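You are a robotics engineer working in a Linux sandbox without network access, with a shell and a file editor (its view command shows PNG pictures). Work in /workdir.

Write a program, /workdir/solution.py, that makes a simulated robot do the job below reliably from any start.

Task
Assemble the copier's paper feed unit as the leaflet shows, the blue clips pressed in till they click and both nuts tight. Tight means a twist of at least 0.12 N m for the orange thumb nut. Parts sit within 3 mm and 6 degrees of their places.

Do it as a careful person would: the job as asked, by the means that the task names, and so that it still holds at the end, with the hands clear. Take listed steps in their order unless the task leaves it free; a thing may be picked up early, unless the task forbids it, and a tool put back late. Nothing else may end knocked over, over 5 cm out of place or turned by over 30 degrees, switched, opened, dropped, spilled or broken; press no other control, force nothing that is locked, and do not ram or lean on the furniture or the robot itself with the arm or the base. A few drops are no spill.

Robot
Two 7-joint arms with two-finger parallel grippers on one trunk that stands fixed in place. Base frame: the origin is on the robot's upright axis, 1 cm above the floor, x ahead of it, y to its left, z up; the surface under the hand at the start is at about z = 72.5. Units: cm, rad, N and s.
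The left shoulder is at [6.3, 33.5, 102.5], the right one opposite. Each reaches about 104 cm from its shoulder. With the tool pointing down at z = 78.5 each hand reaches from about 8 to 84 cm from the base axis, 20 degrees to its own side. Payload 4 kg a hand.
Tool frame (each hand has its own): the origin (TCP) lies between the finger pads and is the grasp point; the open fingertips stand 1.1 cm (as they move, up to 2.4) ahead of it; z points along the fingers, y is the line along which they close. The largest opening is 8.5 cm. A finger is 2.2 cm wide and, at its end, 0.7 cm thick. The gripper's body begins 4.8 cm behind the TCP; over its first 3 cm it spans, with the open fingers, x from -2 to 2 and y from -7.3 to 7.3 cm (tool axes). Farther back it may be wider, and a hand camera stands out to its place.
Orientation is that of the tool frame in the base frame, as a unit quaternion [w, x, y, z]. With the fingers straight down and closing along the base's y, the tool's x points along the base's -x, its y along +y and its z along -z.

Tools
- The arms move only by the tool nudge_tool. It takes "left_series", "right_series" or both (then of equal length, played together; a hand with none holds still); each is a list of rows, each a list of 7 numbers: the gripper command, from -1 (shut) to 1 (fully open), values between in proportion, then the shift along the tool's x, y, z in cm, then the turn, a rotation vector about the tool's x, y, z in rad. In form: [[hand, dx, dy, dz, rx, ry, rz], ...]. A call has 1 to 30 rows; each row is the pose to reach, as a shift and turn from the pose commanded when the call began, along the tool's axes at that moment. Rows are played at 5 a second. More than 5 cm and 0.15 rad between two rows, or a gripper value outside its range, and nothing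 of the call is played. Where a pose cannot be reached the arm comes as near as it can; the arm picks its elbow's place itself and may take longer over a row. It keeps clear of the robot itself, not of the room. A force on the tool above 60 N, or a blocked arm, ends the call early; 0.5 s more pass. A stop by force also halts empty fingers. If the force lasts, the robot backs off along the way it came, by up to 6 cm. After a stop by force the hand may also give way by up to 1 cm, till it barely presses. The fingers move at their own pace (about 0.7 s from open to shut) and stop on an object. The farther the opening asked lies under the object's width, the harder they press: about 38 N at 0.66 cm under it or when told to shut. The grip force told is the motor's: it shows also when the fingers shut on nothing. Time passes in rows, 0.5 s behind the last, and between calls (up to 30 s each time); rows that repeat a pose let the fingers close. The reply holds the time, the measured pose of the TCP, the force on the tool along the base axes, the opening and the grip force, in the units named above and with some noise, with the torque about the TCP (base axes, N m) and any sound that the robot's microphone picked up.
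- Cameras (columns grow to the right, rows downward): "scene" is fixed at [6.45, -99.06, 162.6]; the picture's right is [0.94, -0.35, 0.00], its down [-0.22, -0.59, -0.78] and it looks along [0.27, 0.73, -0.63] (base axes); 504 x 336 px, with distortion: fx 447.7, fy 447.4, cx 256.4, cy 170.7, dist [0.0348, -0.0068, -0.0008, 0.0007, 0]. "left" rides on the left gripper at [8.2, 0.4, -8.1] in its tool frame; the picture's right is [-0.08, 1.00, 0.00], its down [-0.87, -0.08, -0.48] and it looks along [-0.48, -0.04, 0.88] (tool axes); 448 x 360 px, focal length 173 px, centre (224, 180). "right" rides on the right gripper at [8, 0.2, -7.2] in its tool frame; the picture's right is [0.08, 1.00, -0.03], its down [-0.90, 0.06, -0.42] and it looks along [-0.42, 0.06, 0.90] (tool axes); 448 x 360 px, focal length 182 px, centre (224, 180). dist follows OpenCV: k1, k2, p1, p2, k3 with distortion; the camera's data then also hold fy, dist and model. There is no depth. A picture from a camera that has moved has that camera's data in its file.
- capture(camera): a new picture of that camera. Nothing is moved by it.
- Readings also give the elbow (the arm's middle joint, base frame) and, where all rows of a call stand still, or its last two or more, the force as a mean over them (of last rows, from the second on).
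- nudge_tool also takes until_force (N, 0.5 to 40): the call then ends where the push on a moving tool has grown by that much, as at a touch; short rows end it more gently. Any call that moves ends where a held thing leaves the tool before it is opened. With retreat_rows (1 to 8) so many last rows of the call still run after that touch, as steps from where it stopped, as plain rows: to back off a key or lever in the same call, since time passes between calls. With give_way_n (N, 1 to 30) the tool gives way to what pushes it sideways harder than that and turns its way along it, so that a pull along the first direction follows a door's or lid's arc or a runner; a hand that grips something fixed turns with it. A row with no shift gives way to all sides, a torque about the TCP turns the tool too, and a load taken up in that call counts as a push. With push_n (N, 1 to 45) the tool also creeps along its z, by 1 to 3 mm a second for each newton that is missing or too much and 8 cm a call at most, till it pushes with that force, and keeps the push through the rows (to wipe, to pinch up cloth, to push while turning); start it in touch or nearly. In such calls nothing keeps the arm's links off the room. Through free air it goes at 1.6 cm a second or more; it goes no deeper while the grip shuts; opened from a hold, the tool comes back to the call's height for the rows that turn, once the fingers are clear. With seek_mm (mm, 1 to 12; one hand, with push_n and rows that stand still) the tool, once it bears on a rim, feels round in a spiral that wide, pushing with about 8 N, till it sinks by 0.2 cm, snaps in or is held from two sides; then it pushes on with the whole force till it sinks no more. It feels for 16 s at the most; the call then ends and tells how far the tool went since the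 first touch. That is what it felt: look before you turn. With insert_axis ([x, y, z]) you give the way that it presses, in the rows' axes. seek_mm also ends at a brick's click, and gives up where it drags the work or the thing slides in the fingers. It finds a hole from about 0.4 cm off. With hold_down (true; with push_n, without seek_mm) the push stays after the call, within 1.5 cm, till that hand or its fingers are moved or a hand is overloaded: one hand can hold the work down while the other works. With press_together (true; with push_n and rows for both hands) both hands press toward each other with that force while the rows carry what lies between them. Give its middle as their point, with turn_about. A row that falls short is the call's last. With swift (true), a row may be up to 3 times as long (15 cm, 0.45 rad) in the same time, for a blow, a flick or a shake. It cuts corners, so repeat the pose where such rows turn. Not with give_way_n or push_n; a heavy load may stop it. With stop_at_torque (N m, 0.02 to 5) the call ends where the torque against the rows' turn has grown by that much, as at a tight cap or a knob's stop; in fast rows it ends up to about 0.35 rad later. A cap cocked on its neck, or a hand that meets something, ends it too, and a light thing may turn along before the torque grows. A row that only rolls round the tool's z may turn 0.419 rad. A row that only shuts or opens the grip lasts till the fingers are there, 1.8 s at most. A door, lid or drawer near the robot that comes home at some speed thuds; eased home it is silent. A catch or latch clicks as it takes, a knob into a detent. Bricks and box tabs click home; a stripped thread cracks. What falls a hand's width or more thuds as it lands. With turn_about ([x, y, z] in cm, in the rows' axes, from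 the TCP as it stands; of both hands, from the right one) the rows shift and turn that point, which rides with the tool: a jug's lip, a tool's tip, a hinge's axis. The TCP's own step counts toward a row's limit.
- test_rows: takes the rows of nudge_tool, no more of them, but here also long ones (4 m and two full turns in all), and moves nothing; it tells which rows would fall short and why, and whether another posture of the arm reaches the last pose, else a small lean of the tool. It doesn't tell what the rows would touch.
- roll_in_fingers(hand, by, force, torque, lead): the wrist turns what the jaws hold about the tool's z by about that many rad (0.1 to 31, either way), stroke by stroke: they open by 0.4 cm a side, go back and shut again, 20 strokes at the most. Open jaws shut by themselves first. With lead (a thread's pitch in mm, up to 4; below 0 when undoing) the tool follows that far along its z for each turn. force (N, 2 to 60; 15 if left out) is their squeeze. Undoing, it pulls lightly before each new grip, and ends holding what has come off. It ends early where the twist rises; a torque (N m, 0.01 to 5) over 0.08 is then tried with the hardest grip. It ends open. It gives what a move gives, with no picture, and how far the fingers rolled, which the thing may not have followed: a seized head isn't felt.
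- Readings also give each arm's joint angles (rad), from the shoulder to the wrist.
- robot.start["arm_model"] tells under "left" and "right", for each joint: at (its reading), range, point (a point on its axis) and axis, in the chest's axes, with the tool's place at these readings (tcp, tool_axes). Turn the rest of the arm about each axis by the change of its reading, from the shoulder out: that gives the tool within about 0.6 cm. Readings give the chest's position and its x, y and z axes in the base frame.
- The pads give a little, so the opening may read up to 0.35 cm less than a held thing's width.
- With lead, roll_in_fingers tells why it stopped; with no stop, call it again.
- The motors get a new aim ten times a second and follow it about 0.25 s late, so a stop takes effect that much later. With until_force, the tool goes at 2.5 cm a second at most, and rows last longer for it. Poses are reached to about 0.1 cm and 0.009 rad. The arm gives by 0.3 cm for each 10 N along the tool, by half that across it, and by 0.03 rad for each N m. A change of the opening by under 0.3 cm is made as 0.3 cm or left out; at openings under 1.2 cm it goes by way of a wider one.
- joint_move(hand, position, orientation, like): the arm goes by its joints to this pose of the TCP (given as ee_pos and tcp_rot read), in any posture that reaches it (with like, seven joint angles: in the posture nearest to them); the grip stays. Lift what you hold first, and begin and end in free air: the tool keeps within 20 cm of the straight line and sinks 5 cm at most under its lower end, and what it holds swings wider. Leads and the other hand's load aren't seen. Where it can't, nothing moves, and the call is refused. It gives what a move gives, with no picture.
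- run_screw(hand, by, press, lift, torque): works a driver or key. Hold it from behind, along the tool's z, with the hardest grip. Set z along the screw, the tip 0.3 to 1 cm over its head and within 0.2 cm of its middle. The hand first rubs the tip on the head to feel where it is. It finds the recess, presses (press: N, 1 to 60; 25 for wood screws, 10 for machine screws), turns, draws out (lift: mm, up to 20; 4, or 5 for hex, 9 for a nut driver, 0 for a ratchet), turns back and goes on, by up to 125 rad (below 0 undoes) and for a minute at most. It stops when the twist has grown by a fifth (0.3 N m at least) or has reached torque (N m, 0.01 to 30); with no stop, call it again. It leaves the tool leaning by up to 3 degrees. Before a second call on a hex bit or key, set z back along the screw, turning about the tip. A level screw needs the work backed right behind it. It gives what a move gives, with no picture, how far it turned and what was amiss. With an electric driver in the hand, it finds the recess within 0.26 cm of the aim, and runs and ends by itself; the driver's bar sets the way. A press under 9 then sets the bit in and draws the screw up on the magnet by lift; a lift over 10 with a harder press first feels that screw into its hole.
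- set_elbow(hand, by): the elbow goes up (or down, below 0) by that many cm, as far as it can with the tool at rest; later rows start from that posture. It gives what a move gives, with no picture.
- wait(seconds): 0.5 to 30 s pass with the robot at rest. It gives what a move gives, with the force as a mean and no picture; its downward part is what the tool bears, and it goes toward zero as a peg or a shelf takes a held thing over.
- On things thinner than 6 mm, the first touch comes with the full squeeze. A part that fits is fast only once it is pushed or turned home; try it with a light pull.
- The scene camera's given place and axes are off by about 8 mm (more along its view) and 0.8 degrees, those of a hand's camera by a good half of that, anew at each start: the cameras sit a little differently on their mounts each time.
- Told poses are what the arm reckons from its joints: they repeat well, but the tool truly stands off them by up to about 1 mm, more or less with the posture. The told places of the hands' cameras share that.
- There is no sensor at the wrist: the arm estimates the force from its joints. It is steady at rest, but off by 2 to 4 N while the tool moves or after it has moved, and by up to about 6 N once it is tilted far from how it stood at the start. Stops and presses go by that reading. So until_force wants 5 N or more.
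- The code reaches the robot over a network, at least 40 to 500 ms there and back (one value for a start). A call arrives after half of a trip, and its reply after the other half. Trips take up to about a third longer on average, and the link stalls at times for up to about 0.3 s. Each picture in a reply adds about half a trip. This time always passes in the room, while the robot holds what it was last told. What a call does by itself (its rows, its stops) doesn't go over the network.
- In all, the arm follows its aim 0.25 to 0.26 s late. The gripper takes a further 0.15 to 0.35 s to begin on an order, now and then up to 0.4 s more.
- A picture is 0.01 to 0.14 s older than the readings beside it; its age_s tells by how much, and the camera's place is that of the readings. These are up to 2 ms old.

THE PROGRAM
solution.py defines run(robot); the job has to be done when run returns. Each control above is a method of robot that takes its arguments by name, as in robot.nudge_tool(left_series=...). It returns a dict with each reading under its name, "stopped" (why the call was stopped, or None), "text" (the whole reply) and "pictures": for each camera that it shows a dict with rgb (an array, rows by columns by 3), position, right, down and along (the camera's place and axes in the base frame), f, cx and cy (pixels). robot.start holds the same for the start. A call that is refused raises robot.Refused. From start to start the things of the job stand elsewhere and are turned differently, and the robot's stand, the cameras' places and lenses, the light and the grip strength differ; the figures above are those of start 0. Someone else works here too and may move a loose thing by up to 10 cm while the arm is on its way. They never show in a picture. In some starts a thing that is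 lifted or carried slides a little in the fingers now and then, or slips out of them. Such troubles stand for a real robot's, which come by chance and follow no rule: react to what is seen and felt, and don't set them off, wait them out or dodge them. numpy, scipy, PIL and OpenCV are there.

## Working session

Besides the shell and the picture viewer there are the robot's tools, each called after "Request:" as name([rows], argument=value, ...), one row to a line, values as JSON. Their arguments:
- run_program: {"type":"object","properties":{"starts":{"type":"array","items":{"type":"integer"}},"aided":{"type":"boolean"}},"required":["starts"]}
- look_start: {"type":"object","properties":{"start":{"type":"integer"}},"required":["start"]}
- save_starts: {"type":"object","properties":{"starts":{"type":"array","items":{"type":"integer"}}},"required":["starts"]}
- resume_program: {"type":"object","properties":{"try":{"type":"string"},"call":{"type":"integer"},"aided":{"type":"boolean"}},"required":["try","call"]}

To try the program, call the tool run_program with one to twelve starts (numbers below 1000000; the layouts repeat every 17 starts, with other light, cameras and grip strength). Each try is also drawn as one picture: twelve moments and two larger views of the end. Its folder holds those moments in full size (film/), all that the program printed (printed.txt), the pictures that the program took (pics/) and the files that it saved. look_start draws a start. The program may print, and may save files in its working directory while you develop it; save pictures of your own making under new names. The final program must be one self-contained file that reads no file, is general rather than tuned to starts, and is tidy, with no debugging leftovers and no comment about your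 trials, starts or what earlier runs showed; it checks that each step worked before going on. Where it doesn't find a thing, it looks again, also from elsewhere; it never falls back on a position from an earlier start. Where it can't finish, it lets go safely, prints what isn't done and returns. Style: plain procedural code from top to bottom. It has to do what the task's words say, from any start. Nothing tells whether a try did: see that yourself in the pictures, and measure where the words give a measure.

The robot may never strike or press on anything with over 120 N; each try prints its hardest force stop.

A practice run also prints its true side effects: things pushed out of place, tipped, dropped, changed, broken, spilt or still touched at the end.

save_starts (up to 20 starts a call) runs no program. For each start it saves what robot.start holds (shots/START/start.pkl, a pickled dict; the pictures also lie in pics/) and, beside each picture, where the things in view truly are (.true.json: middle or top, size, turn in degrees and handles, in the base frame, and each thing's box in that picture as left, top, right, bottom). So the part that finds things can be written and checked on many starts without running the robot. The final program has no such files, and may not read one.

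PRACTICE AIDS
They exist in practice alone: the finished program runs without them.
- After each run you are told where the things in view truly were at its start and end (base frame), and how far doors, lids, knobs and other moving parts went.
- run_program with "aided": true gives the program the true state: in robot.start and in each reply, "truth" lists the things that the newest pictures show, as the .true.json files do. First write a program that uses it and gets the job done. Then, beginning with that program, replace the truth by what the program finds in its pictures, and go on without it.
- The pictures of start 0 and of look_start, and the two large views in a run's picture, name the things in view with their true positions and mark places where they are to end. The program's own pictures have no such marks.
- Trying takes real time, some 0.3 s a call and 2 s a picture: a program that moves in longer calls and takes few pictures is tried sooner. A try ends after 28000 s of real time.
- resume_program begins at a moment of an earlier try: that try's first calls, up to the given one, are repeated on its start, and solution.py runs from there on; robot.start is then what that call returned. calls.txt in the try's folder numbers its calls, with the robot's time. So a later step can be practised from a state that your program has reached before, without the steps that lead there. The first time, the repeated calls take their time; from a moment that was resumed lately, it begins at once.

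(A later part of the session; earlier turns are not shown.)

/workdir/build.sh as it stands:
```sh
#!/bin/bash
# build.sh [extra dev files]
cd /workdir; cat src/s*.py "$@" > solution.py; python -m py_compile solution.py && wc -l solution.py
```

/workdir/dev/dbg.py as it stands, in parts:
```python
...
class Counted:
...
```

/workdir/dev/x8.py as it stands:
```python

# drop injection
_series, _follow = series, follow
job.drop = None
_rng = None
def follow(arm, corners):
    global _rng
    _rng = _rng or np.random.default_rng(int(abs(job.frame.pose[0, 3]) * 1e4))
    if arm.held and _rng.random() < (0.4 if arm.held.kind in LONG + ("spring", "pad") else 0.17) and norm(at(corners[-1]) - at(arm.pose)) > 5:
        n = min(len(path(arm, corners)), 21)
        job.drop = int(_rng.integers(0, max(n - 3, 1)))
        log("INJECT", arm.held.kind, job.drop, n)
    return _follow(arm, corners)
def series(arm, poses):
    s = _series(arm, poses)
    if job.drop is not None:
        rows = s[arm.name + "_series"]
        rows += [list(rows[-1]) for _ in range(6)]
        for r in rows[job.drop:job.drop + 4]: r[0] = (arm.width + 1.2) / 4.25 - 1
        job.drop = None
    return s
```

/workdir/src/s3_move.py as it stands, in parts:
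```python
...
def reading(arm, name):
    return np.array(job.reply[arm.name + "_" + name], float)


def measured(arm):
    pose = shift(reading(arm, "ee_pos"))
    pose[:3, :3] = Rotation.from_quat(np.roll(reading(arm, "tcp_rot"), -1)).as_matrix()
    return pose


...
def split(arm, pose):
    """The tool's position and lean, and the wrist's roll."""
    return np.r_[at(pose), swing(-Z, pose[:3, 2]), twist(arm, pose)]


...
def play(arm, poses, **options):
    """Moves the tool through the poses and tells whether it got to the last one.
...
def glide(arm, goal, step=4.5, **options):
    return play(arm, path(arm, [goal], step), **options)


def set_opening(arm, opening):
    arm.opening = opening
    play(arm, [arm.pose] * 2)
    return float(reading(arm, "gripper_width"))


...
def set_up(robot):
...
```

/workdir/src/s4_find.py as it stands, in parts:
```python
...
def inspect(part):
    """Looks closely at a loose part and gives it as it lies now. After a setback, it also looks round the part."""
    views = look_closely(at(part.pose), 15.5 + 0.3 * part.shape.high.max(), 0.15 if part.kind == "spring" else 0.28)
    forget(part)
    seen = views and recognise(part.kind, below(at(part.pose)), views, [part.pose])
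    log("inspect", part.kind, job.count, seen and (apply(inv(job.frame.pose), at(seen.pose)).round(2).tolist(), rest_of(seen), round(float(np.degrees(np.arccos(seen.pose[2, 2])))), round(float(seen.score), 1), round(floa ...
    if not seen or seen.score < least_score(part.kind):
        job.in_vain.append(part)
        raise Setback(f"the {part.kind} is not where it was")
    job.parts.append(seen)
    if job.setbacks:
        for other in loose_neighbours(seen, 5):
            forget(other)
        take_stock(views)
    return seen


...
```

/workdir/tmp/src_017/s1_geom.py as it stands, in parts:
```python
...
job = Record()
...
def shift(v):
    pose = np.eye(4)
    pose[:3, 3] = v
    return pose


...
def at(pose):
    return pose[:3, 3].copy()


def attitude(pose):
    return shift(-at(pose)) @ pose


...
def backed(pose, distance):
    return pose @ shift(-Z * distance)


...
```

Request:
run_program(starts=[0,1,2,3,4,5], aided=true)

```text
start 0: the program ran to its end; ended at 1990 s after 1191 calls; force stops 0; side effects: none; picture: runs/018_start0/film.png
truly, at the start (base frame, cm): pad spring middle [42.1, 3.9, 73.7], turned 156.0 degrees; cork separation pad middle [41.3, -5.4, 74.2], turned -84.0 degrees; white bearing middle [34.9, -2.3, 74.0], turned 171.0 degrees; white bearing middle [46.3, 20.3, 74.0], turned -160.0 degrees; white bearing middle [37.6, -9.5, 74.0], turned -149.0 degrees; white bearing middle [38.2, -32.0, 74.0], turned -6.0 degrees; green pick roller shaft middle [57.8, 26.0, 75.8], turned -84.0 degrees; black transport roller shaft middle [63.5, -25.7, 75.8], turned -84.0 degrees; paper guide middle [51.1, 25.0, 74.6], turned -91.0 degrees; blue bearing clip middle [32.9, 12.5, 73.8], turned 41.0 degrees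; blue bearing clip middle [38.3, 4.0, 73.8], turned 144.0 degrees; blue bearing clip middle [42.2, -34.9, 73.8], turned -105.0 degrees; orange thumb nut middle [58.5, 5.8, 73.8], turned 35.0 degrees; orange thumb nut middle [40.0, -20.9, 73.8], turned -166.0 degrees; feed unit frame middle [51.5, -0.4, 76.4], turned -84.0 degrees; feed unit job board middle [50.1, -0.6, 74.3], turned -84.0 degrees
truly, at the end (base frame, cm): cork separation pad middle [49.3, -0.6, 75.1], turned -84.0 degrees; white bearing middle [48.2, 8.5, 76.3], turned 96.0 degrees; white bearing middle [52.9, 9.0, 76.3], turned -84.0 degrees; white bearing middle [54.8, -9.4, 76.3], turned -84.0 degrees; white bearing middle [50.2, -9.8, 76.3], turned -84.0 degrees; green pick roller shaft middle [49.2, -1.1, 76.8], turned -84.0 degrees; black transport roller shaft middle [53.9, -0.6, 76.8], turned -84.0 degrees; paper guide middle [51.5, -0.5, 78.9], turned -84.0 degrees; blue bearing clip middle [48.2, 8.5, 78.2], turned 96.0 degrees; blue bearing clip middle [54.9, -9.4, 78.2], turned -84.0 degrees; blue bearing clip middle [52.9, 9.0, 78.2], turned 96.0 degrees; blue bearing clip middle [50.2, -9.9, 78.2], turned 96.0 degrees; orange thumb nut middle [50.8, 6.1, 79.5], turned 143.0 degrees; orange thumb nut middle [52.3, -7.0, 79.5], turned 97.0 degrees
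The feed unit is assembled.

start 1: the program ran to its end; ended at 1513 s after 950 calls; force stops 0; side effects: none; picture: runs/018_start1/film.png
truly, at the start (base frame, cm): pad spring middle [36.5, -17.2, 74.8], turned 130.0 degrees; cork separation pad middle [35.3, -12.2, 75.2], turned -88.0 degrees; white bearing middle [32.6, -19.0, 75.1], turned -55.0 degrees; white bearing middle [56.7, 1.0, 75.1], turned -129.0 degrees; white bearing middle [28.9, -4.4, 75.1], turned 69.0 degrees; white bearing middle [57.2, -13.5, 75.1], turned -85.0 degrees; green pick roller shaft middle [53.8, 17.4, 76.9], turned 92.0 degrees; black transport roller shaft middle [55.6, -33.8, 76.9], turned -88.0 degrees; paper guide middle [47.9, 14.2, 75.6], turned 83.0 degrees; blue bearing clip middle [26.5, -17.5, 74.3], turned -9.0 degrees; blue bearing clip middle [26.2, 21.7, 74.7], turned 164.0 degrees; blue bearing clip middle [33.5, -38.7, 74.9], turned -52.0 degrees; blue bearing clip middle [30.7, -28.9, 74.9], turned 19.0 degrees; orange thumb nut middle [27.1, -11.9, 74.3], turned -64.0 degrees; orange thumb nut middle [50.7, -36.7, 74.9], turned -13.0 degrees; feed unit leaflet middle [73.3, -5.3, 86.9], turned -89.0 degrees
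truly, at the end (base frame, cm): cork separation pad middle [43.4, -8.3, 76.2], turned -88.0 degrees; white bearing middle [43.8, -17.3, 77.3], turned -87.0 degrees; white bearing middle [47.6, 1.0, 77.3], turned -87.0 degrees; white bearing middle [43.0, 0.8, 77.3], turned 93.0 degrees; green pick roller shaft middle [43.4, -8.7, 77.8], turned -87.0 degrees; black transport roller shaft middle [47.9, -8.5, 77.8], turned -87.0 degrees; paper guide middle [45.7, -8.1, 79.9], turned 92.0 degrees; blue bearing clip middle [43.0, 0.8, 79.2], turned -88.0 degrees; blue bearing clip middle [47.6, 1.0, 79.2], turned 92.0 degrees; blue bearing clip middle [48.3, -17.1, 79.2], turned 92.0 degrees; blue bearing clip middle [43.8, -17.3, 79.2], turned 92.0 degrees; orange thumb nut middle [45.4, -1.6, 80.4], turned -132.0 degrees; orange thumb nut middle [45.9, -14.6, 80.4], turned -23.0 degrees
The feed unit is assembled.

start 2: the program ran to its end; ended at 1572 s after 1278 calls; force stops 0; side effects: none; picture: runs/018_start2/film.png
truly, at the start (base frame, cm): pad spring middle [39.8, -10.5, 74.3], turned 87.0 degrees; cork separation pad middle [39.2, -4.2, 74.8], turned -90.0 degrees; white bearing middle [62.8, 8.3, 74.6], turned -97.0 degrees; white bearing middle [30.9, 13.5, 74.4], turned 46.0 degrees; white bearing middle [35.6, -29.5, 74.6], turned -58.0 degrees; white bearing middle [40.2, -17.6, 74.6], turned -128.0 degrees; green pick roller shaft middle [59.1, 25.9, 76.5], turned 90.0 degrees; black transport roller shaft middle [59.6, -27.0, 76.5], turned -90.0 degrees; paper guide middle [51.1, 26.2, 75.2], turned 109.0 degrees; blue bearing clip middle [45.6, 15.9, 74.4], turned -143.0 degrees; blue bearing clip middle [36.3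, 26.1, 74.4], turned -43.0 degrees; blue bearing clip middle [31.7, 10.7, 74.4], turned 78.0 degrees; blue bearing clip middle [32.0, -11.9, 74.4], turned -99.0 degrees; orange thumb nut middle [33.6, -14.8, 74.5], turned 77.0 degrees; orange thumb nut middle [52.0, -22.3, 74.5], turned -70.0 degrees; feed unit frame middle [50.0, -0.2, 77.1], turned -90.0 degrees
truly, at the end (base frame, cm): cork separation pad middle [47.8, -0.2, 75.8], turned -90.0 degrees; white bearing middle [47.7, 9.2, 77.0], turned -90.0 degrees; white bearing middle [52.4, 9.2, 77.0], turned 90.0 degrees; green pick roller shaft middle [47.8, -0.6, 77.5], turned -90.0 degrees; black transport roller shaft middle [52.5, -0.6, 77.5], turned -90.0 degrees; paper guide middle [54.0, 19.6, 74.4], turned 94.0 degrees; blue bearing clip middle [52.6, -9.6, 78.9], turned 91.0 degrees; blue bearing clip middle [52.4, 9.2, 78.9], turned 90.0 degrees; blue bearing clip middle [47.7, 9.1, 78.9], turned -90.0 degrees; blue bearing clip middle [47.8, -9.6, 78.9], turned 90.0 degrees; orange thumb nut middle [33.6, -14.8, 74.5], turned 77.0 degrees; orange thumb nut middle [52.0, -22.3, 74.5], turned -70.0 degrees
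Not fitted: 1 x guide, 2 x nut (the fingers missed the guide).

start 3: the program ran to its end; ended at 2496 s after 1577 calls; force stops 0; side effects: none; picture: runs/018_start3/film.png
truly, at the start (base frame, cm): pad spring middle [49.1, -12.6, 75.4], turned 28.0 degrees; cork separation pad middle [48.9, -6.8, 75.8], turned -92.0 degrees; white bearing middle [41.0, 22.2, 75.1], turned 0.0 degrees; white bearing middle [45.4, 26.1, 75.7], turned -43.0 degrees; white bearing middle [61.6, -39.3, 75.7], turned 108.0 degrees; white bearing middle [72.8, -15.9, 75.6], turned 39.0 degrees; green pick roller shaft middle [69.7, 22.2, 77.5], turned -92.0 degrees; black transport roller shaft middle [68.1, -30.0, 77.5], turned -92.0 degrees; paper guide middle [62.4, 20.6, 76.2], turned -92.0 degrees; blue bearing clip middle [42.0, -16.3, 75.4], turned -94.0 degrees; blue bearing clip middle [47.3, 11.1, 75.4], turned -66.0 degrees; blue bearing clip middle [45.1, -0.9, 75.4], turned -127.0 degrees; blue bearing clip middle [40.0, -25.6, 74.9], turned 178.0 degrees; orange thumb nut middle [72.3, -5.0, 75.5], turned -132.0 degrees; orange thumb nut middle [51.6, -26.0, 75.5], turned -49.0 degrees; feed unit frame middle [59.7, -3.2, 78.0], turned -92.0 degrees
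truly, at the end (base frame, cm): cork separation pad middle [57.5, -3.1, 76.8], turned -92.0 degrees; white bearing middle [62.4, 6.0, 78.0], turned 88.0 degrees; white bearing middle [57.7, 6.2, 78.0], turned -92.0 degrees; white bearing middle [57.2, -12.4, 78.0], turned 88.0 degrees; white bearing middle [61.8, -12.5, 78.0], turned 88.0 degrees; green pick roller shaft middle [57.5, -3.6, 78.5], turned -92.0 degrees; black transport roller shaft middle [62.1, -3.6, 78.5], turned -92.0 degrees; paper guide middle [64.9, 14.8, 75.4], turned -90.0 degrees; blue bearing clip middle [57.2, -12.3, 79.9], turned 89.0 degrees; blue bearing clip middle [62.4, 6.1, 79.9], turned -92.0 degrees; blue bearing clip middle [57.7, 6.2, 79.9], turned 88.0 degrees; blue bearing clip middle [61.8, -12.5, 79.9], turned 88.0 degrees; orange thumb nut middle [72.3, -5.0, 75.5], turned -132.0 degrees; orange thumb nut middle [51.6, -26.0, 75.5], turned -49.0 degrees
Not fitted: 1 x guide, 2 x nut (the fingers missed the guide).

start 4: the program ran to its end; ended at 1679 s after 842 calls; force stops 0; side effects: none; picture: runs/018_start4/film.png
truly, at the start (base frame, cm): pad spring middle [43.9, -1.6, 75.2], turned 122.0 degrees; cork separation pad middle [40.9, -7.2, 75.7], turned -85.0 degrees; white bearing middle [34.5, 0.1, 75.5], turned 95.0 degrees; white bearing middle [32.8, 26.7, 75.5], turned 139.0 degrees; white bearing middle [35.4, -3.9, 75.5], turned 146.0 degrees; white bearing middle [35.3, -10.4, 75.5], turned -15.0 degrees; green pick roller shaft middle [57.8, 22.8, 77.3], turned 95.0 degrees; black transport roller shaft middle [61.9, -27.5, 77.3], turned -85.0 degrees; paper guide middle [50.9, 20.5, 76.0], turned -85.0 degrees; blue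 bearing clip middle [64.8, -10.8, 75.3], turned 121.0 degrees; blue bearing clip middle [41.8, 10.9, 75.3], turned 12.0 degrees; blue bearing clip middle [57.8, 3.1, 75.3], turned 159.0 degrees; blue bearing clip middle [62.3, 2.6, 75.3], turned -157.0 degrees; orange thumb nut middle [49.5, -22.9, 75.3], turned -50.0 degrees; orange thumb nut middle [59.6, -14.8, 75.3], turned 81.0 degrees; feed unit frame middle [50.9, -2.6, 77.8], turned -85.0 degrees
truly, at the end (base frame, cm): cork separation pad middle [48.7, -2.9, 76.6], turned -85.0 degrees; white bearing middle [48.0, 6.1, 77.7], turned 95.0 degrees; green pick roller shaft middle [48.8, -3.2, 78.2], turned -85.0 degrees; black transport roller shaft middle [53.3, -2.9, 78.2], turned -85.0 degrees; paper guide middle [51.0, -2.7, 80.3], turned -85.0 degrees; blue bearing clip middle [54.0, -11.4, 79.6], turned 95.0 degrees; blue bearing clip middle [49.5, -11.8, 79.6], turned 94.0 degrees; blue bearing clip middle [48.0, 6.1, 79.6], turned 95.0 degrees; blue bearing clip middle [52.5, 6.4, 79.6], turned -85.0 degrees; orange thumb nut middle [51.5, -9.0, 80.8], turned -62.0 degrees; orange thumb nut middle [50.4, 3.7, 80.8], turned 70.0 degrees
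The feed unit is assembled.

start 5: the program ran to its end; ended at 990 s after 789 calls; force stops 1, the hardest at 75 N; side effects: feed board was pushed out of place; picture: runs/018_start5/film.png
truly, at the start (base frame, cm): pad spring middle [37.2, 17.1, 75.1], turned 10.0 degrees; cork separation pad middle [35.7, 6.8, 75.6], turned -88.0 degrees; white bearing middle [55.1, 19.1, 75.4], turned -178.0 degrees; white bearing middle [31.8, 3.6, 75.4], turned 140.0 degrees; white bearing middle [32.0, -16.6, 75.4], turned -78.0 degrees; white bearing middle [54.8, 8.1, 75.4], turned -123.0 degrees; green pick roller shaft middle [54.4, 36.6, 77.2], turned 92.0 degrees; black transport roller shaft middle [56.0, -15.0, 77.2], turned -88.0 degrees; paper guide middle [45.1, 33.4, 75.6], turned 80.0 degrees; blue bearing clip middle [25.8, 31.3, 74.8], turned -125.0 degrees; blue bearing clip middle [31.0, 27.5, 75.2], turned 85.0 degrees; blue bearing clip middle [30.1, 18.2, 75.2], turned 164.0 degrees; blue bearing clip middle [38.7, 0.2, 75.2], turned -91.0 degrees; orange thumb nut middle [48.7, -22.6, 75.2], turned -165.0 degrees; orange thumb nut middle [38.2, -9.1, 75.2], turned -7.0 degrees; feed unit frame middle [46.1, 11.0, 77.7], turned -88.0 degrees
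truly, at the end (base frame, cm): cork separation pad middle [51.1, -7.7, 77.1], turned -98.0 degrees; white bearing middle [57.0, 0.7, 77.9], turned -98.0 degrees; white bearing middle [52.5, 1.4, 78.1], turned -98.0 degrees; white bearing middle [50.0, -16.7, 78.3], turned -98.0 degrees; green pick roller shaft middle [51.2, -8.2, 78.7], turned -98.0 degrees; black transport roller shaft middle [55.7, -8.8, 78.4], turned -98.0 degrees; paper guide middle [46.6, 15.3, 75.6], turned 77.0 degrees; blue bearing clip middle [25.8, 31.3, 74.8], turned -125.0 degrees; blue bearing clip middle [32.2, 10.1, 75.2], turned 82.0 degrees; blue bearing clip middle [57.2, 0.8, 79.7], turned 82.0 degrees; blue bearing clip middle [52.6, 1.4, 80.0], turned 82.0 degrees; orange thumb nut middle [47.6, -40.8, 75.2], turned -167.0 degrees; orange thumb nut middle [37.7, -26.8, 75.2], turned -9.0 degrees
Not fitted: 3 x clip, 1 x guide, 2 x nut (the frame is not to be seen).
```

```bash
cd /workdir; for s in 0 1 2 3 4 5; do echo "--- $s"; grep -E "INJECT|SETBACK|contorted" runs/018_start$s/log.txt | cut -d' ' -f2- | sed 's/SETBACK the//;s/is not where it was/gone/' | cut -c1-60 | paste -sd'|' ; done; grep -n -B12 -A6 -m1 "stopped': '[^t]" runs/018_start5/moves.txt | cut -c1-330
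```

```text
--- 0
c117 INJECT spring 0 9|c118  spring slipped|c139  spring gone|c374  green shaft slipped|c454 INJECT clip 5 10|c455  clip slipped|c492  fingers met something beside the clip|c507 INJECT clip 0 4|c508  clip slipped|c544 INJECT clip 1 8|c545  clip slipped|c560 INJECT clip 1 6|c561  clip slipped|c576 INJECT clip 2 17|c577  clip slipped|c679  clip gone|c828 INJECT clip 7 12|c829  clip slipped|c960 INJECT guide 3 11|c961  guide slipped|c1013 INJECT nut 2 6|c1014  nut slipped|c1031  nut slipped|c1063 INJECT nut 0 3|c1064  nut slipped
--- 1
c5 contorted right [ 2.168 -0.368  2.424  1.679  0.26   1.19|c138 INJECT pad 0 4|c139  pad slipped|c217  bearing slipped|c397 INJECT black shaft 6 10|c398  black shaft slipped|c649 INJECT clip 6 21|c650  clip slipped|c703 INJECT guide 2 10|c704  guide slipped|c734 INJECT guide 2 8|c735  guide slipped|c784 INJECT nut 1 6|c785  nut slipped
--- 2
c232 INJECT bearing 0 6|c233  bearing slipped|c346 INJECT bearing 1 6|c347  bearing slipped|c402 INJECT green shaft 1 21|c403  green shaft slipped|c454 INJECT black shaft 0 11|c455  black shaft slipped|c482 INJECT black shaft 7 12|c483  black shaft slipped|c510 INJECT black shaft 0 5|c511  black shaft slipped|c608 INJECT clip 9 21|c609  clip slipped|c805 INJECT guide 2 11|c806  guide slipped|c835  fingers missed the guide|c861  fingers missed the guide|c957  fingers missed the guide|c1050  guide has moved|c1064  fingers missed the guide|c1134  fingers missed the guide|c1205  fingers missed the guide|c1276  fingers missed the guide
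--- 3
c113 INJECT spring 3 21|c114  spring slipped|c140  fingers missed the spring|c239 INJECT bearing 4 13|c240  bearing slipped|c391 INJECT green shaft 9 14|c392  green shaft slipped|c422 INJECT green shaft 0 5|c423  green shaft slipped|c452 INJECT green shaft 0 5|c453  green shaft slipped|c526 INJECT green shaft 2 6|c527  green shaft slipped|c710 INJECT clip 6 12|c711  clip slipped|c770 INJECT clip 0 16|c771  clip slipped|c911 INJECT guide 3 11|c912  guide slipped|c941  fingers missed the guide|c1023  fingers missed the guide|c1118  fingers missed the guide|c1214  fingers missed the guide|c1312  fingers missed the guide|c1383  fingers missed the guide|c1478  fingers missed the guide|c1575  fingers missed the guide
--- 4
c273 INJECT green shaft 2 21|c274  green shaft slipped|c333 INJECT black shaft 0 10|c334  black shaft slipped|c403 INJECT clip 2 21|c404  clip slipped|c497  clip gone|c614  clip gone
--- 5
c139 INJECT pad 0 4|c140  pad slipped|c193 INJECT bearing 3 8|c194  bearing slipped|c224  bearing gone|c239 INJECT bearing 7 15|c240  bearing slipped|c283 INJECT bearing 4 8|c284  bearing slipped|c379 INJECT bearing 3 7|c380  bearing slipped|c478 INJECT green shaft 14 21|c479  green shaft slipped|c653  clip did not click|c676  frame is not to be seen|c692  frame is not to be seen|c708  frame is not to be seen|c724  frame is not to be seen|c740  frame is not to be seen|c756  frame is not to be seen|c772  frame is not to be seen|c788  frame is not to be seen
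369-642 859.1 l nudge 9  [-9.14  2.23  9.77] F [0.4, -0.3, -1.7] w 1.73 30.1 q [-0.2, 0.7, -0.7, 1.8, 0.6, 0.9, 0.7] E 135 
370-644 860.5 l nudge 3  [-9.17  2.24  8.71] F [-1.4, -0.5, -0.7] w 1.73 29.7 q [-0.2, 0.7, -0.7, 1.8, 0.6, 0.8, 0.7] E 135 
371-646 861.5 l nudge 1  [-9.18  1.84  8.57] F [-0.4, -0.9, -1.2] w 1.73 29.5 q [-0.2, 0.7, -0.7, 1.8, 0.6, 0.8, 0.7] E 135 
372-647 863.6 l nudge 9 {'until_force': 6} [-9.16  1.85  7.9 ] F [-1.5, -1.6, 0.8] w 1.73 29.8 q [-0.2, 0.7, -0.7, 1.8, 0.6, 0.8, 0.7] E 135 {'stopped': 'touch'}
373-648 864.4 l nudge 1  [-9.17  1.82  8.16] F [-1.4, -1.1, -0.3] w 1.73 29.9 q [-0.2, 0.7, -0.7, 1.8, 0.6, 0.8, 0.7] E 135 
374-649 865.2 l nudge 1  [-9.16  2.27  8.17] F [-2.4, -1.2, -1.5] w 1.73 29.5 q [-0.2, 0.7, -0.7, 1.8, 0.6, 0.8, 0.7] E 135 
375-650 867.1 l nudge 8 {'until_force': 6} [-9.14  2.3   7.56] F [-1.2, -1.1, 0.8] w 1.73 29.6 q [-0.2, 0.7, -0.7, 1.8, 0.6, 0.8, 0.7] E 134 {'stopped': 'touch'}
376-651 869.7 l nudge 10 {'push_n': 38} [-9.1   2.34  7.4 ] F [-8.0, 2.8, 37.5] w 1.73 29.5 q [-0.1, 0.7, -0.7, 1.8, 0.6, 0.8, 0.7] E 134 
377-652 872.3 l nudge 10 {'push_n': 45} [-9.09  2.36  7.39] F [-9.1, 3.1, 43.5] w 1.73 29.8 q [-0.1, 0.7, -0.7, 1.8, 0.6, 0.8, 0.7] E 134 
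378-653 874.8 l nudge 10 {'push_n': 45} [-9.08  2.39  7.39] F [-10.0, 3.5, 45.9] w 1.73 29.3 q [-0.1, 0.7, -0.7, 1.8, 0.6, 0.8, 0.7] E 134 
379-654 876.2 l nudge 4  [-9.19  2.25  7.82] F [1.1, -2.5, -11.4] w 1.73 29.7 q [-0.1, 0.7, -0.7, 1.8, 0.6, 0.8, 0.7] E 135 {'heard': 'snap'}
380-655 879.0 l nudge 11  [10.38 10.61  7.66] F [-3.7, 12.5, 28.5] w 1.89 30.1 q [0.3, 1.0, -0.6, 1.2, 0.6, 1.1, 0.6] E 126 
381:656 880.1 l nudge 2  [10.46 10.65  7.7 ] F [-3.0, 1.0, -2.5] w 1.89 29.9 q [0.3, 1.0, -0.6, 1.1, 0.6, 1.2, 0.7] E 125 {'stopped': 'stopped in row 2 (left hand): the force on the tool passed its limit at 75 N (the readings are from after the stop); the commanded pose is now the measured one', 'stops so far': '1, the hardest a
382-657 881.4 l nudge 21 {'until_force': 6} [10.46 10.66  7.73] F [-1.9, -0.1, -5.4] w 1.89 30.0 q [0.3, 1.0, -0.6, 1.1, 0.6, 1.2, 0.7] E 125 {'stopped': 'touch', 'stops so far': '1, the hardest at 75 N'}
383-658 883.2 l nudge 2  [10.48 10.67  7.77] F [-0.6, -0.4, -1.2] w 2.3 0.1 q [0.3, 1.0, -0.6, 1.1, 0.6, 1.2, 0.7] E 125 {'stops so far': '1, the hardest at 75 N'}
384-659 884.4 l nudge 3  [10.52 10.65 10.66] F [0.1, -0.6, -1.5] w 2.3 0.1 q [0.3, 1.0, -0.6, 1.1, 0.6, 1.2, 0.7] E 127 {'stops so far': '1, the hardest at 75 N'}
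385-661 889.0 l nudge 14  [-38.94  -1.42  24.8 ] F [-0.8, -1.3, -1.2] w 2.3 0.0 q [-0.7, 0.3, -0.3, 1.7, 0.1, 1.2, 0.3] E 143 {'stops so far': '1, the hardest at 75 N'}
386-663 892.5 r nudge 13  [14.94  8.23 21.74] F [2.5, 0.2, -0.4] w 8.51 0.0 q [0.6, 0.7, 0.1, 1.1, -0.1, 1.3, 1.1] E 135 {'stops so far': '1, the hardest at 75 N'}
387-666 894.8 r nudge 5  [-0.28 -1.32 21.78] F [1.3, 0.6, -1.9] w 8.51 0.1 q [0.9, 0.7, 0.1, 1.1, -0.0, 1.4, 0.7] E 134 {'stops so far': '1, the hardest at 75 N'}
```

```bash
cd /workdir; grep -n -B14 -m1 "did not click" runs/018_start5/log.txt | cut -c1-170; f() { sed 's/ q \[.*\] E [0-9]*//' | cut -c1-200; }; grep -B1 -A2 push_n runs/018_start5/moves.txt | head -9 | f; grep -h -B1 -A2 push_n runs/017_start9/moves.txt | head -10 | f;  grep -h " push 45" runs/01[2-8]*/log.txt | wc -l; grep -h " push 38" runs/01[2-8]*/log.txt | wc -l; grep " push 45" runs/01[2-8]*/log.txt
```

```text
232-842 c633 inspect clip 153 ([10.99, 9.85, 0.62], 0, 0, 6.4, 0.71, 'T[0.2, -0.1, 0.3] t0')
233-846 c635 plan fit left [0.    0.    2.443] [ 0.    -0.     0.     1.009] [ 0.     0.    -0.     1.232]
234-850 c637 hover 154 [0.163 0.14  0.   ] 0.82 1.26
235-856 c640 grip 1.73 1.69 29.6
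236-859 c643 hold 155 ([-0.01, -0.0, -0.01], -0.0, 7.1, 0.74) ([-0.0, -0.0, -0.03], -0.01, 7.6, 0.79)  T[-0.0, -0.2, 0.3] t0
237-859 c643 frame [-0.029  0.052 -0.02   0.     0.    -0.002] [0.918]
238-860 c645 hold 156 ([-0.0, 0.0, -0.0], -0.0, 6.7, 0.74) ([-0.0, 0.0, -0.0], -0.01, 6.9, 0.74)  T[0.0, -0.2, 0.3] t0
239-860 c645 frame [-0.028  0.042 -0.019 -0.    -0.    -0.   ] [0.821]
240-864 c647 lowered [ 0.024 -0.01   0.214]
241-864 c647 rim -0.3
242-867 c650 lowered [ 0.024 -0.034  0.174]
243-870 c651 push 38 
244-872 c652 push 45 
245-875 c653 push 45 
246:875 c653 SETBACK the clip did not click
581 755.1 r nudge 8 {'until_force': 6} [-9.03 -2.3   7.52] F [1.7, 1.1, -0.6] w 1.73 22.8 {'stopped': 'touch'}
582 757.7 r nudge 10 {'push_n': 38} [-9.01 -2.32  7.4 ] F [-7.5, -13.9, 38.4] w 1.73 23.5 {'heard': 'snap'}
583 759.7 r nudge 2  [-9.01 -2.32  7.42] F [1.9, 1.5, -1.6] w 2.37 0.0 
584 762.0 r nudge 6  [-8.96 -2.28  9.62] F [1.6, 1.5, -1.0] w 2.27 0.0 
--
650 867.1 l nudge 8 {'until_force': 6} [-9.14  2.3   7.56] F [-1.2, -1.1, 0.8] w 1.73 29.6 {'stopped': 'touch'}
651 869.7 l nudge 10 {'push_n': 38} [-9.1   2.34  7.4 ] F [-8.0, 2.8, 37.5] w 1.73 29.5 
652 872.3 l nudge 10 {'push_n': 45} [-9.09  2.36  7.39] F [-9.1, 3.1, 43.5] w 1.73 29.8 
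653 874.8 l nudge 10 {'push_n': 45} [-9.08  2.39  7.39] F [-10.0, 3.5, 45.9] w 1.73 29.3 
338 489.6 l nudge 8 {'until_force': 6} [-8.98 -2.35  7.54] F [0.5, -1.5, -1.1] w 1.67 53.0 {'stopped': 'touch'}
339 492.3 l nudge 10 {'push_n': 38} [-8.83 -2.31  7.41] F [-6.2, 6.9, 38.8] w 1.67 53.0 {'heard': 'snap'}
340 494.2 l nudge 2  [-8.78 -2.23  7.39] F [-0.2, -0.6, -0.9] w 2.24 0.1 
341 496.2 l nudge 6  [-8.94 -2.34 10.43] F [-0.1, -2.3, -1.1] w 2.24 0.0 
--
403 589.1 l nudge 8 {'until_force': 6} [-8.83  2.14  7.52] F [0.2, -1.1, 0.3] w 1.67 61.8 {'stopped': 'touch'}
404 591.8 l nudge 10 {'push_n': 38} [-8.8   2.18  7.37] F [-6.7, 4.6, 37.7] w 1.67 62.2 {'heard': 'snap'}
405 594.0 l nudge 2  [-8.8   2.17  7.37] F [0.8, -1.9, -1.3] w 2.24 0.0 
406 595.9 l nudge 6  [-8.87  2.12 10.29] F [0.1, -0.1, -3.3] w 2.24 0.0 
--
9
81
runs/012_start16/log.txt:808 c516 push 45 snap
runs/012_start16/log.txt:985 c611 push 45 snap
runs/012_start16/log.txt:1305 c789 push 45 snap
runs/012_start16/log.txt:1349 c816 push 45 snap
runs/012_start8/log.txt:489 c381 push 45 snap
runs/012_start8/log.txt:590 c452 push 45 snap
runs/012_start8/log.txt:676 c515 push 45 snap
runs/018_start5/log.txt:872 c652 push 45 
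runs/018_start5/log.txt:875 c653 push 45 
```

```bash
cd /workdir; cat > dev/x9.py <<'EOF'

def run(robot):
    set_up(Counted(robot)); arm = job.arms[0]
    def say(tag, text=False):
        print(tag, job.reply["clock"], at(measured(arm)), "cmd", at(arm.pose), reading(arm, "wrist_force"), job.reply["stopped"], [l for l in job.reply["text"].split("\n") if not l.startswith(("left", "right_", "chest", "clock"))] if text else "")
    arm.opening = 1.7
    glide(arm, shift([52, -20, 77]) @ attitude(arm.pose)); say("above")
    for variant in range(3):
        glide(arm, shift([52, -20, 74.5]) @ attitude(arm.pose), 0.15, until_force=6); say("touch")
        play(arm, [arm.pose] * 10, push_n=38); say("push", variant == 0)
        if variant == 0:
            job.reply = job.robot.wait(seconds=1); say("wait")
            set_opening(arm, 2.3); say("open", True)
            job.reply = job.robot.wait(seconds=1); say("wait")
        if variant == 1:
            set_opening(arm, 2.9); say("open")
        if variant == 2:
            for k in range(4):
                arm.pose = measured(arm); glide(arm, backed(arm.pose, 0.5), 1.0); say("up .5")
        glide(arm, backed(arm.pose, 5), 1.0); say("up5", variant == 0)
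        job.reply = job.robot.wait(seconds=1); say("wait")
        glide(arm, shift([52, -20, 77]) @ attitude(arm.pose)); say("above")
EOF
./build.sh dev/dbg.py dev/x9.py
```

```text
1638 solution.py
```

Request:
run_program(starts=[0], aided=true)

```text
start 0: the program ran to its end; ended at 46 s after 26 calls; force stops 0; side effects: none; picture: runs/019_start0/film.png
truly, at the start (base frame, cm): pad spring middle [42.1, 3.9, 73.7], turned 156.0 degrees; cork separation pad middle [41.3, -5.4, 74.2], turned -84.0 degrees; white bearing middle [34.9, -2.3, 74.0], turned 171.0 degrees; white bearing middle [46.3, 20.3, 74.0], turned -160.0 degrees; white bearing middle [37.6, -9.5, 74.0], turned -149.0 degrees; white bearing middle [38.2, -32.0, 74.0], turned -6.0 degrees; green pick roller shaft middle [57.8, 26.0, 75.8], turned -84.0 degrees; black transport roller shaft middle [63.5, -25.7, 75.8], turned -84.0 degrees; paper guide middle [51.1, 25.0, 74.6], turned -91.0 degrees; blue bearing clip middle [32.9, 12.5, 73.8], turned 41.0 degrees; blue bearing clip middle [38.3, 4.0, 73.8], turned 144.0 degrees; blue bearing clip middle [42.2, -34.9, 73.8], turned -105.0 degrees; orange thumb nut middle [58.5, 5.8, 73.8], turned 35.0 degrees; orange thumb nut middle [40.0, -20.9, 73.8], turned -166.0 degrees; feed unit frame middle [51.5, -0.4, 76.4], turned -84.0 degrees; feed unit job board middle [50.1, -0.6, 74.3], turned -84.0 degrees
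truly, at the end (base frame, cm): pad spring middle [42.1, 3.9, 73.7], turned 156.0 degrees; cork separation pad middle [41.3, -5.4, 74.2], turned -84.0 degrees; white bearing middle [34.9, -2.3, 74.0], turned 171.0 degrees; white bearing middle [46.3, 20.3, 74.0], turned -160.0 degrees; white bearing middle [37.6, -9.5, 74.0], turned -149.0 degrees; white bearing middle [38.2, -32.0, 74.0], turned -6.0 degrees; green pick roller shaft middle [57.8, 26.0, 75.8], turned -84.0 degrees; black transport roller shaft middle [63.5, -25.7, 75.8], turned -84.0 degrees; paper guide middle [51.1, 25.0, 74.6], turned -91.0 degrees; blue bearing clip middle [38.3, 4.0, 73.8], turned 144.0 degrees; blue bearing clip middle [42.2, -34.8, 73.8], turned -105.0 degrees; orange thumb nut middle [58.6, 5.8, 73.8], turned 35.0 degrees; orange thumb nut middle [40.1, -20.9, 73.8], turned -166.0 degrees; feed unit frame middle [51.5, -0.4, 76.4], turned -84.0 degrees; feed unit job board middle [50.1, -0.6, 74.3], turned -84.0 degrees; feed unit leaflet middle [79.7, 0.0, 85.8], turned -84.0 degrees
the tool got 
push 9.1 [ 52.03 -19.83  75.55] cmd [ 52.03 -19.83  75.55] [-11.4  -2.6  39.4] None ["right joints allow a turn about the tool's z of: [6.283, -1.047]"]
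wait 10.8 [ 52.04 -19.83  75.55] cmd [ 52.03 -19.83  75.55] [-11.3  -2.5  39.5] None 
open 13.1 [ 52.1  -19.87  75.56] cmd [ 52.051 -19.842  75.553] [-0.1 -1.1 -1.3] None ["right joints allow a turn about the tool's z of: [6.283, -1.047]"]
wait 14.8 [ 52.1  -19.87  75.56] cmd [ 52.051 -19.842  75.553] [-0.2 -1.1 -1.3] None 
up5 16.6 [ 52.01 -20.02  78.5 ] cmd [ 52.01 -20.02  78.5 ] [ 0.  -0.5 -0.8] None ["right joints allow a turn about the tool's z of: [6.283, -1.047]"]
wait 18.3 [ 52.   -20.01  78.48] cmd [ 52.01 -20.02  78.5 ] [ 0.  -0.6 -0.7] None 
above 19.1 [ 51.94 -19.97  77.03] cmd [ 51.982 -19.991  77.009] [-1.2 -0.9  0.1] None 
touch 22.6 [ 51.99 -20.02  75.51] cmd [ 51.993 -19.996  75.51 ] [-0.5 -1.4  1.8] stopped in row 14 (right hand): the force on the tool changed by as much as was asked; the commanded pose now lies on the row's line, as far along as the tool got 
push 25.2 [ 52.02 -19.79  75.5 ] cmd [ 52.02 -19.79  75.5 ] [-9.  -4.1 38.4] None 
open 27.2 [ 52.11 -19.84  75.46] cmd [ 52.047 -19.805  75.488] [ 0.8 -1.8  1.7] None 
up5 28.8 [ 52.02 -19.97  78.7 ] cmd [ 52.02 -19.97  78.7 ] [ 1.2 -0.6 -1.3] None 
wait 30.5 [ 52.   -19.96  78.7 ] cmd [ 52.02 -19.97  78.7 ] [ 1.  -0.7 -1.3] None 
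above 31.5 [ 51.97 -19.98  76.97] cmd [ 51.991 -19.994  76.991] [ 0.  -0.9 -0.4] None 
touch 34.9 [ 51.98 -19.99  75.45] cmd [ 51.997 -19.998  75.45 ] [ 0.4 -1.5  0.7] stopped in row 14 (right hand): the force on the tool changed by as much as was asked; the commanded pose now lies on the row's line, as far along as the tool got 
push 37.5 [ 51.99 -19.86  75.46] cmd [ 51.99 -19.86  75.46] [-8.7 -3.3 38. ] None 
up .5 38.4 [ 52.01 -19.85  75.47] cmd [ 52.01 -19.85  75.47] [-6.2 -2.9 28. ] None 
up .5 39.2 [ 52.02 -19.85  75.48] cmd [ 52.02 -19.85  75.48] [-3.4 -2.  17.9] None 
up .5 40.1 [ 52.02 -19.85  75.49] cmd [ 52.02 -19.85  75.49] [-0.8 -0.7  7.9] None 
up .5 41.1 [ 51.99 -19.95  75.59] cmd [ 51.99 -19.95  75.59] [ 0.7 -0.7  0. ] stopped in row 1 (right hand): the held thing left the tool; the commanded pose is now the measured one 
up5 42.9 [ 51.97 -19.93  80.66] cmd [ 51.977 -19.937  80.611] [-0.7  0.5  0.1] None 
wait 44.6 [ 51.95 -19.92  80.63] cmd [ 51.977 -19.937  80.611] [-0.6  0.2 -0.1] None 
above 45.6 [ 51.96 -20.02  76.95] cmd [ 51.988 -20.006  76.985] [-0.2 -0.9  0.1] None
```

```bash
cd /workdir; for s in 2 3; do grep "inspect guide" runs/018_start$s/log.txt | head -4 | cut -c1-140; done; grep -h "inspect guide" runs/018_start[01]/log.txt runs/017_start9/log.txt | cut -c1-140; cat dev/pics.py; grep -h " frame " runs/01[578]*/log.txt | awk '{print $NF}' | sort | head -12 | xargs; grep -h " frame " runs/01[578]*/log.txt | wc -l
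```

```text
1021 c798 inspect guide 199 ([-26.35, 1.24, 1.53], 0, 0, 38.3, 0.89, 'T[0.1, -0.1, -0.0] t0')
1062 c828 inspect guide 206 ([-19.77, 4.27, 1.54], 0, 0, 24.1, 0.55, 'T[-0.0, -0.1, -0.8] t175')
1090 c854 inspect guide 213 ([-19.74, 4.28, 1.33], 0, 10, 23.3, 0.6, 'T[-0.0, -0.1, -0.6] t175')
1212 c950 inspect guide 242 ([-4.57, -1.78, 4.91], 0, 29, 18.5, 0.57, 'T[5.8, 15.1, -4.2] t175')
1470 c904 inspect guide 226 ([-23.86, 1.97, 1.44], 0, 0, 39.3, 0.92, 'T[0.0, 0.0, 0.0] t0')
1524 c934 inspect guide 233 ([-18.22, 4.61, 1.41], 0, 0, 23.6, 0.6, 'T[-0.0, 0.0, -0.8] t176')
1627 c1016 inspect guide 258 ([-18.24, 4.61, 1.4], 0, 0, 23.5, 0.6, 'T[-0.0, -0.0, -0.8] t176')
1775 c1111 inspect guide 287 ([3.72, -1.69, 4.96], 0, 16, 14.6, 0.58, 'T[6.9, 21.8, -4.3] t176')
1290 c953 inspect guide 236 ([-25.29, 2.32, 1.44], 0, 0, 36.1, 0.86, 'T[-0.0, 0.1, 0.1] t0')
1332 c983 inspect guide 243 ([-16.36, 8.99, 2.74], 0, 16, 31.4, 0.81, 'T[0.1, 0.1, 0.1] t16')
854 c696 inspect guide 172 ([-22.17, 3.08, 1.38], 0, 0, 35.8, 0.91, 'T[-0.1, 0.0, 0.0] t0')
893 c726 inspect guide 179 ([-16.02, 8.1, 2.64], 0, 15, 30.9, 0.87, 'T[-0.0, 0.0, 0.1] t16')
927 c755 inspect guide 186 ([-6.89, 8.54, 0.49], 0, 0, 30.0, 0.72, 'T[0.0, 0.0, 0.1] t0')
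821 c550 inspect guide 132 ([-23.76, 1.56, 1.46], 0, 0, 29.8, 0.88, 'T[0.0, -0.0, -0.1] t0')
869 c580 inspect guide 139 ([-6.71, 8.66, 0.56], 0, 0, 25.6, 0.8, 'T[0.0, 0.0, 0.1] t0')
from lib import *
ims=[]
for a in sys.argv[1:]:
    d,ns=a.split(':'); R,s=d.split('_')
    for n in ns.split(','):
        im=np.asarray(pickle.load(open('/workdir/runs/%03d_start%s/v%03d.pkl'%(int(R),s,int(n)),'rb'))['pic']['rgb'])[::-1,::-1].copy()[90:]
        cv2.putText(im,d+':'+n,(3,14),0,.5,(255,0,255),1); ims.append(im)
sheet(ims,min(len(ims),3),'/workdir/tmp/a.png')
[0.514] [0.545] [0.551] [0.563] [0.581] [0.585] [0.58] [0.599] [0.605] [0.621] [0.622] [0.624]
568
```

```bash
cd /workdir/dev; python pics.py 18_2:205,206,207 18_3:232,233,234
```

```text
(no output)
```

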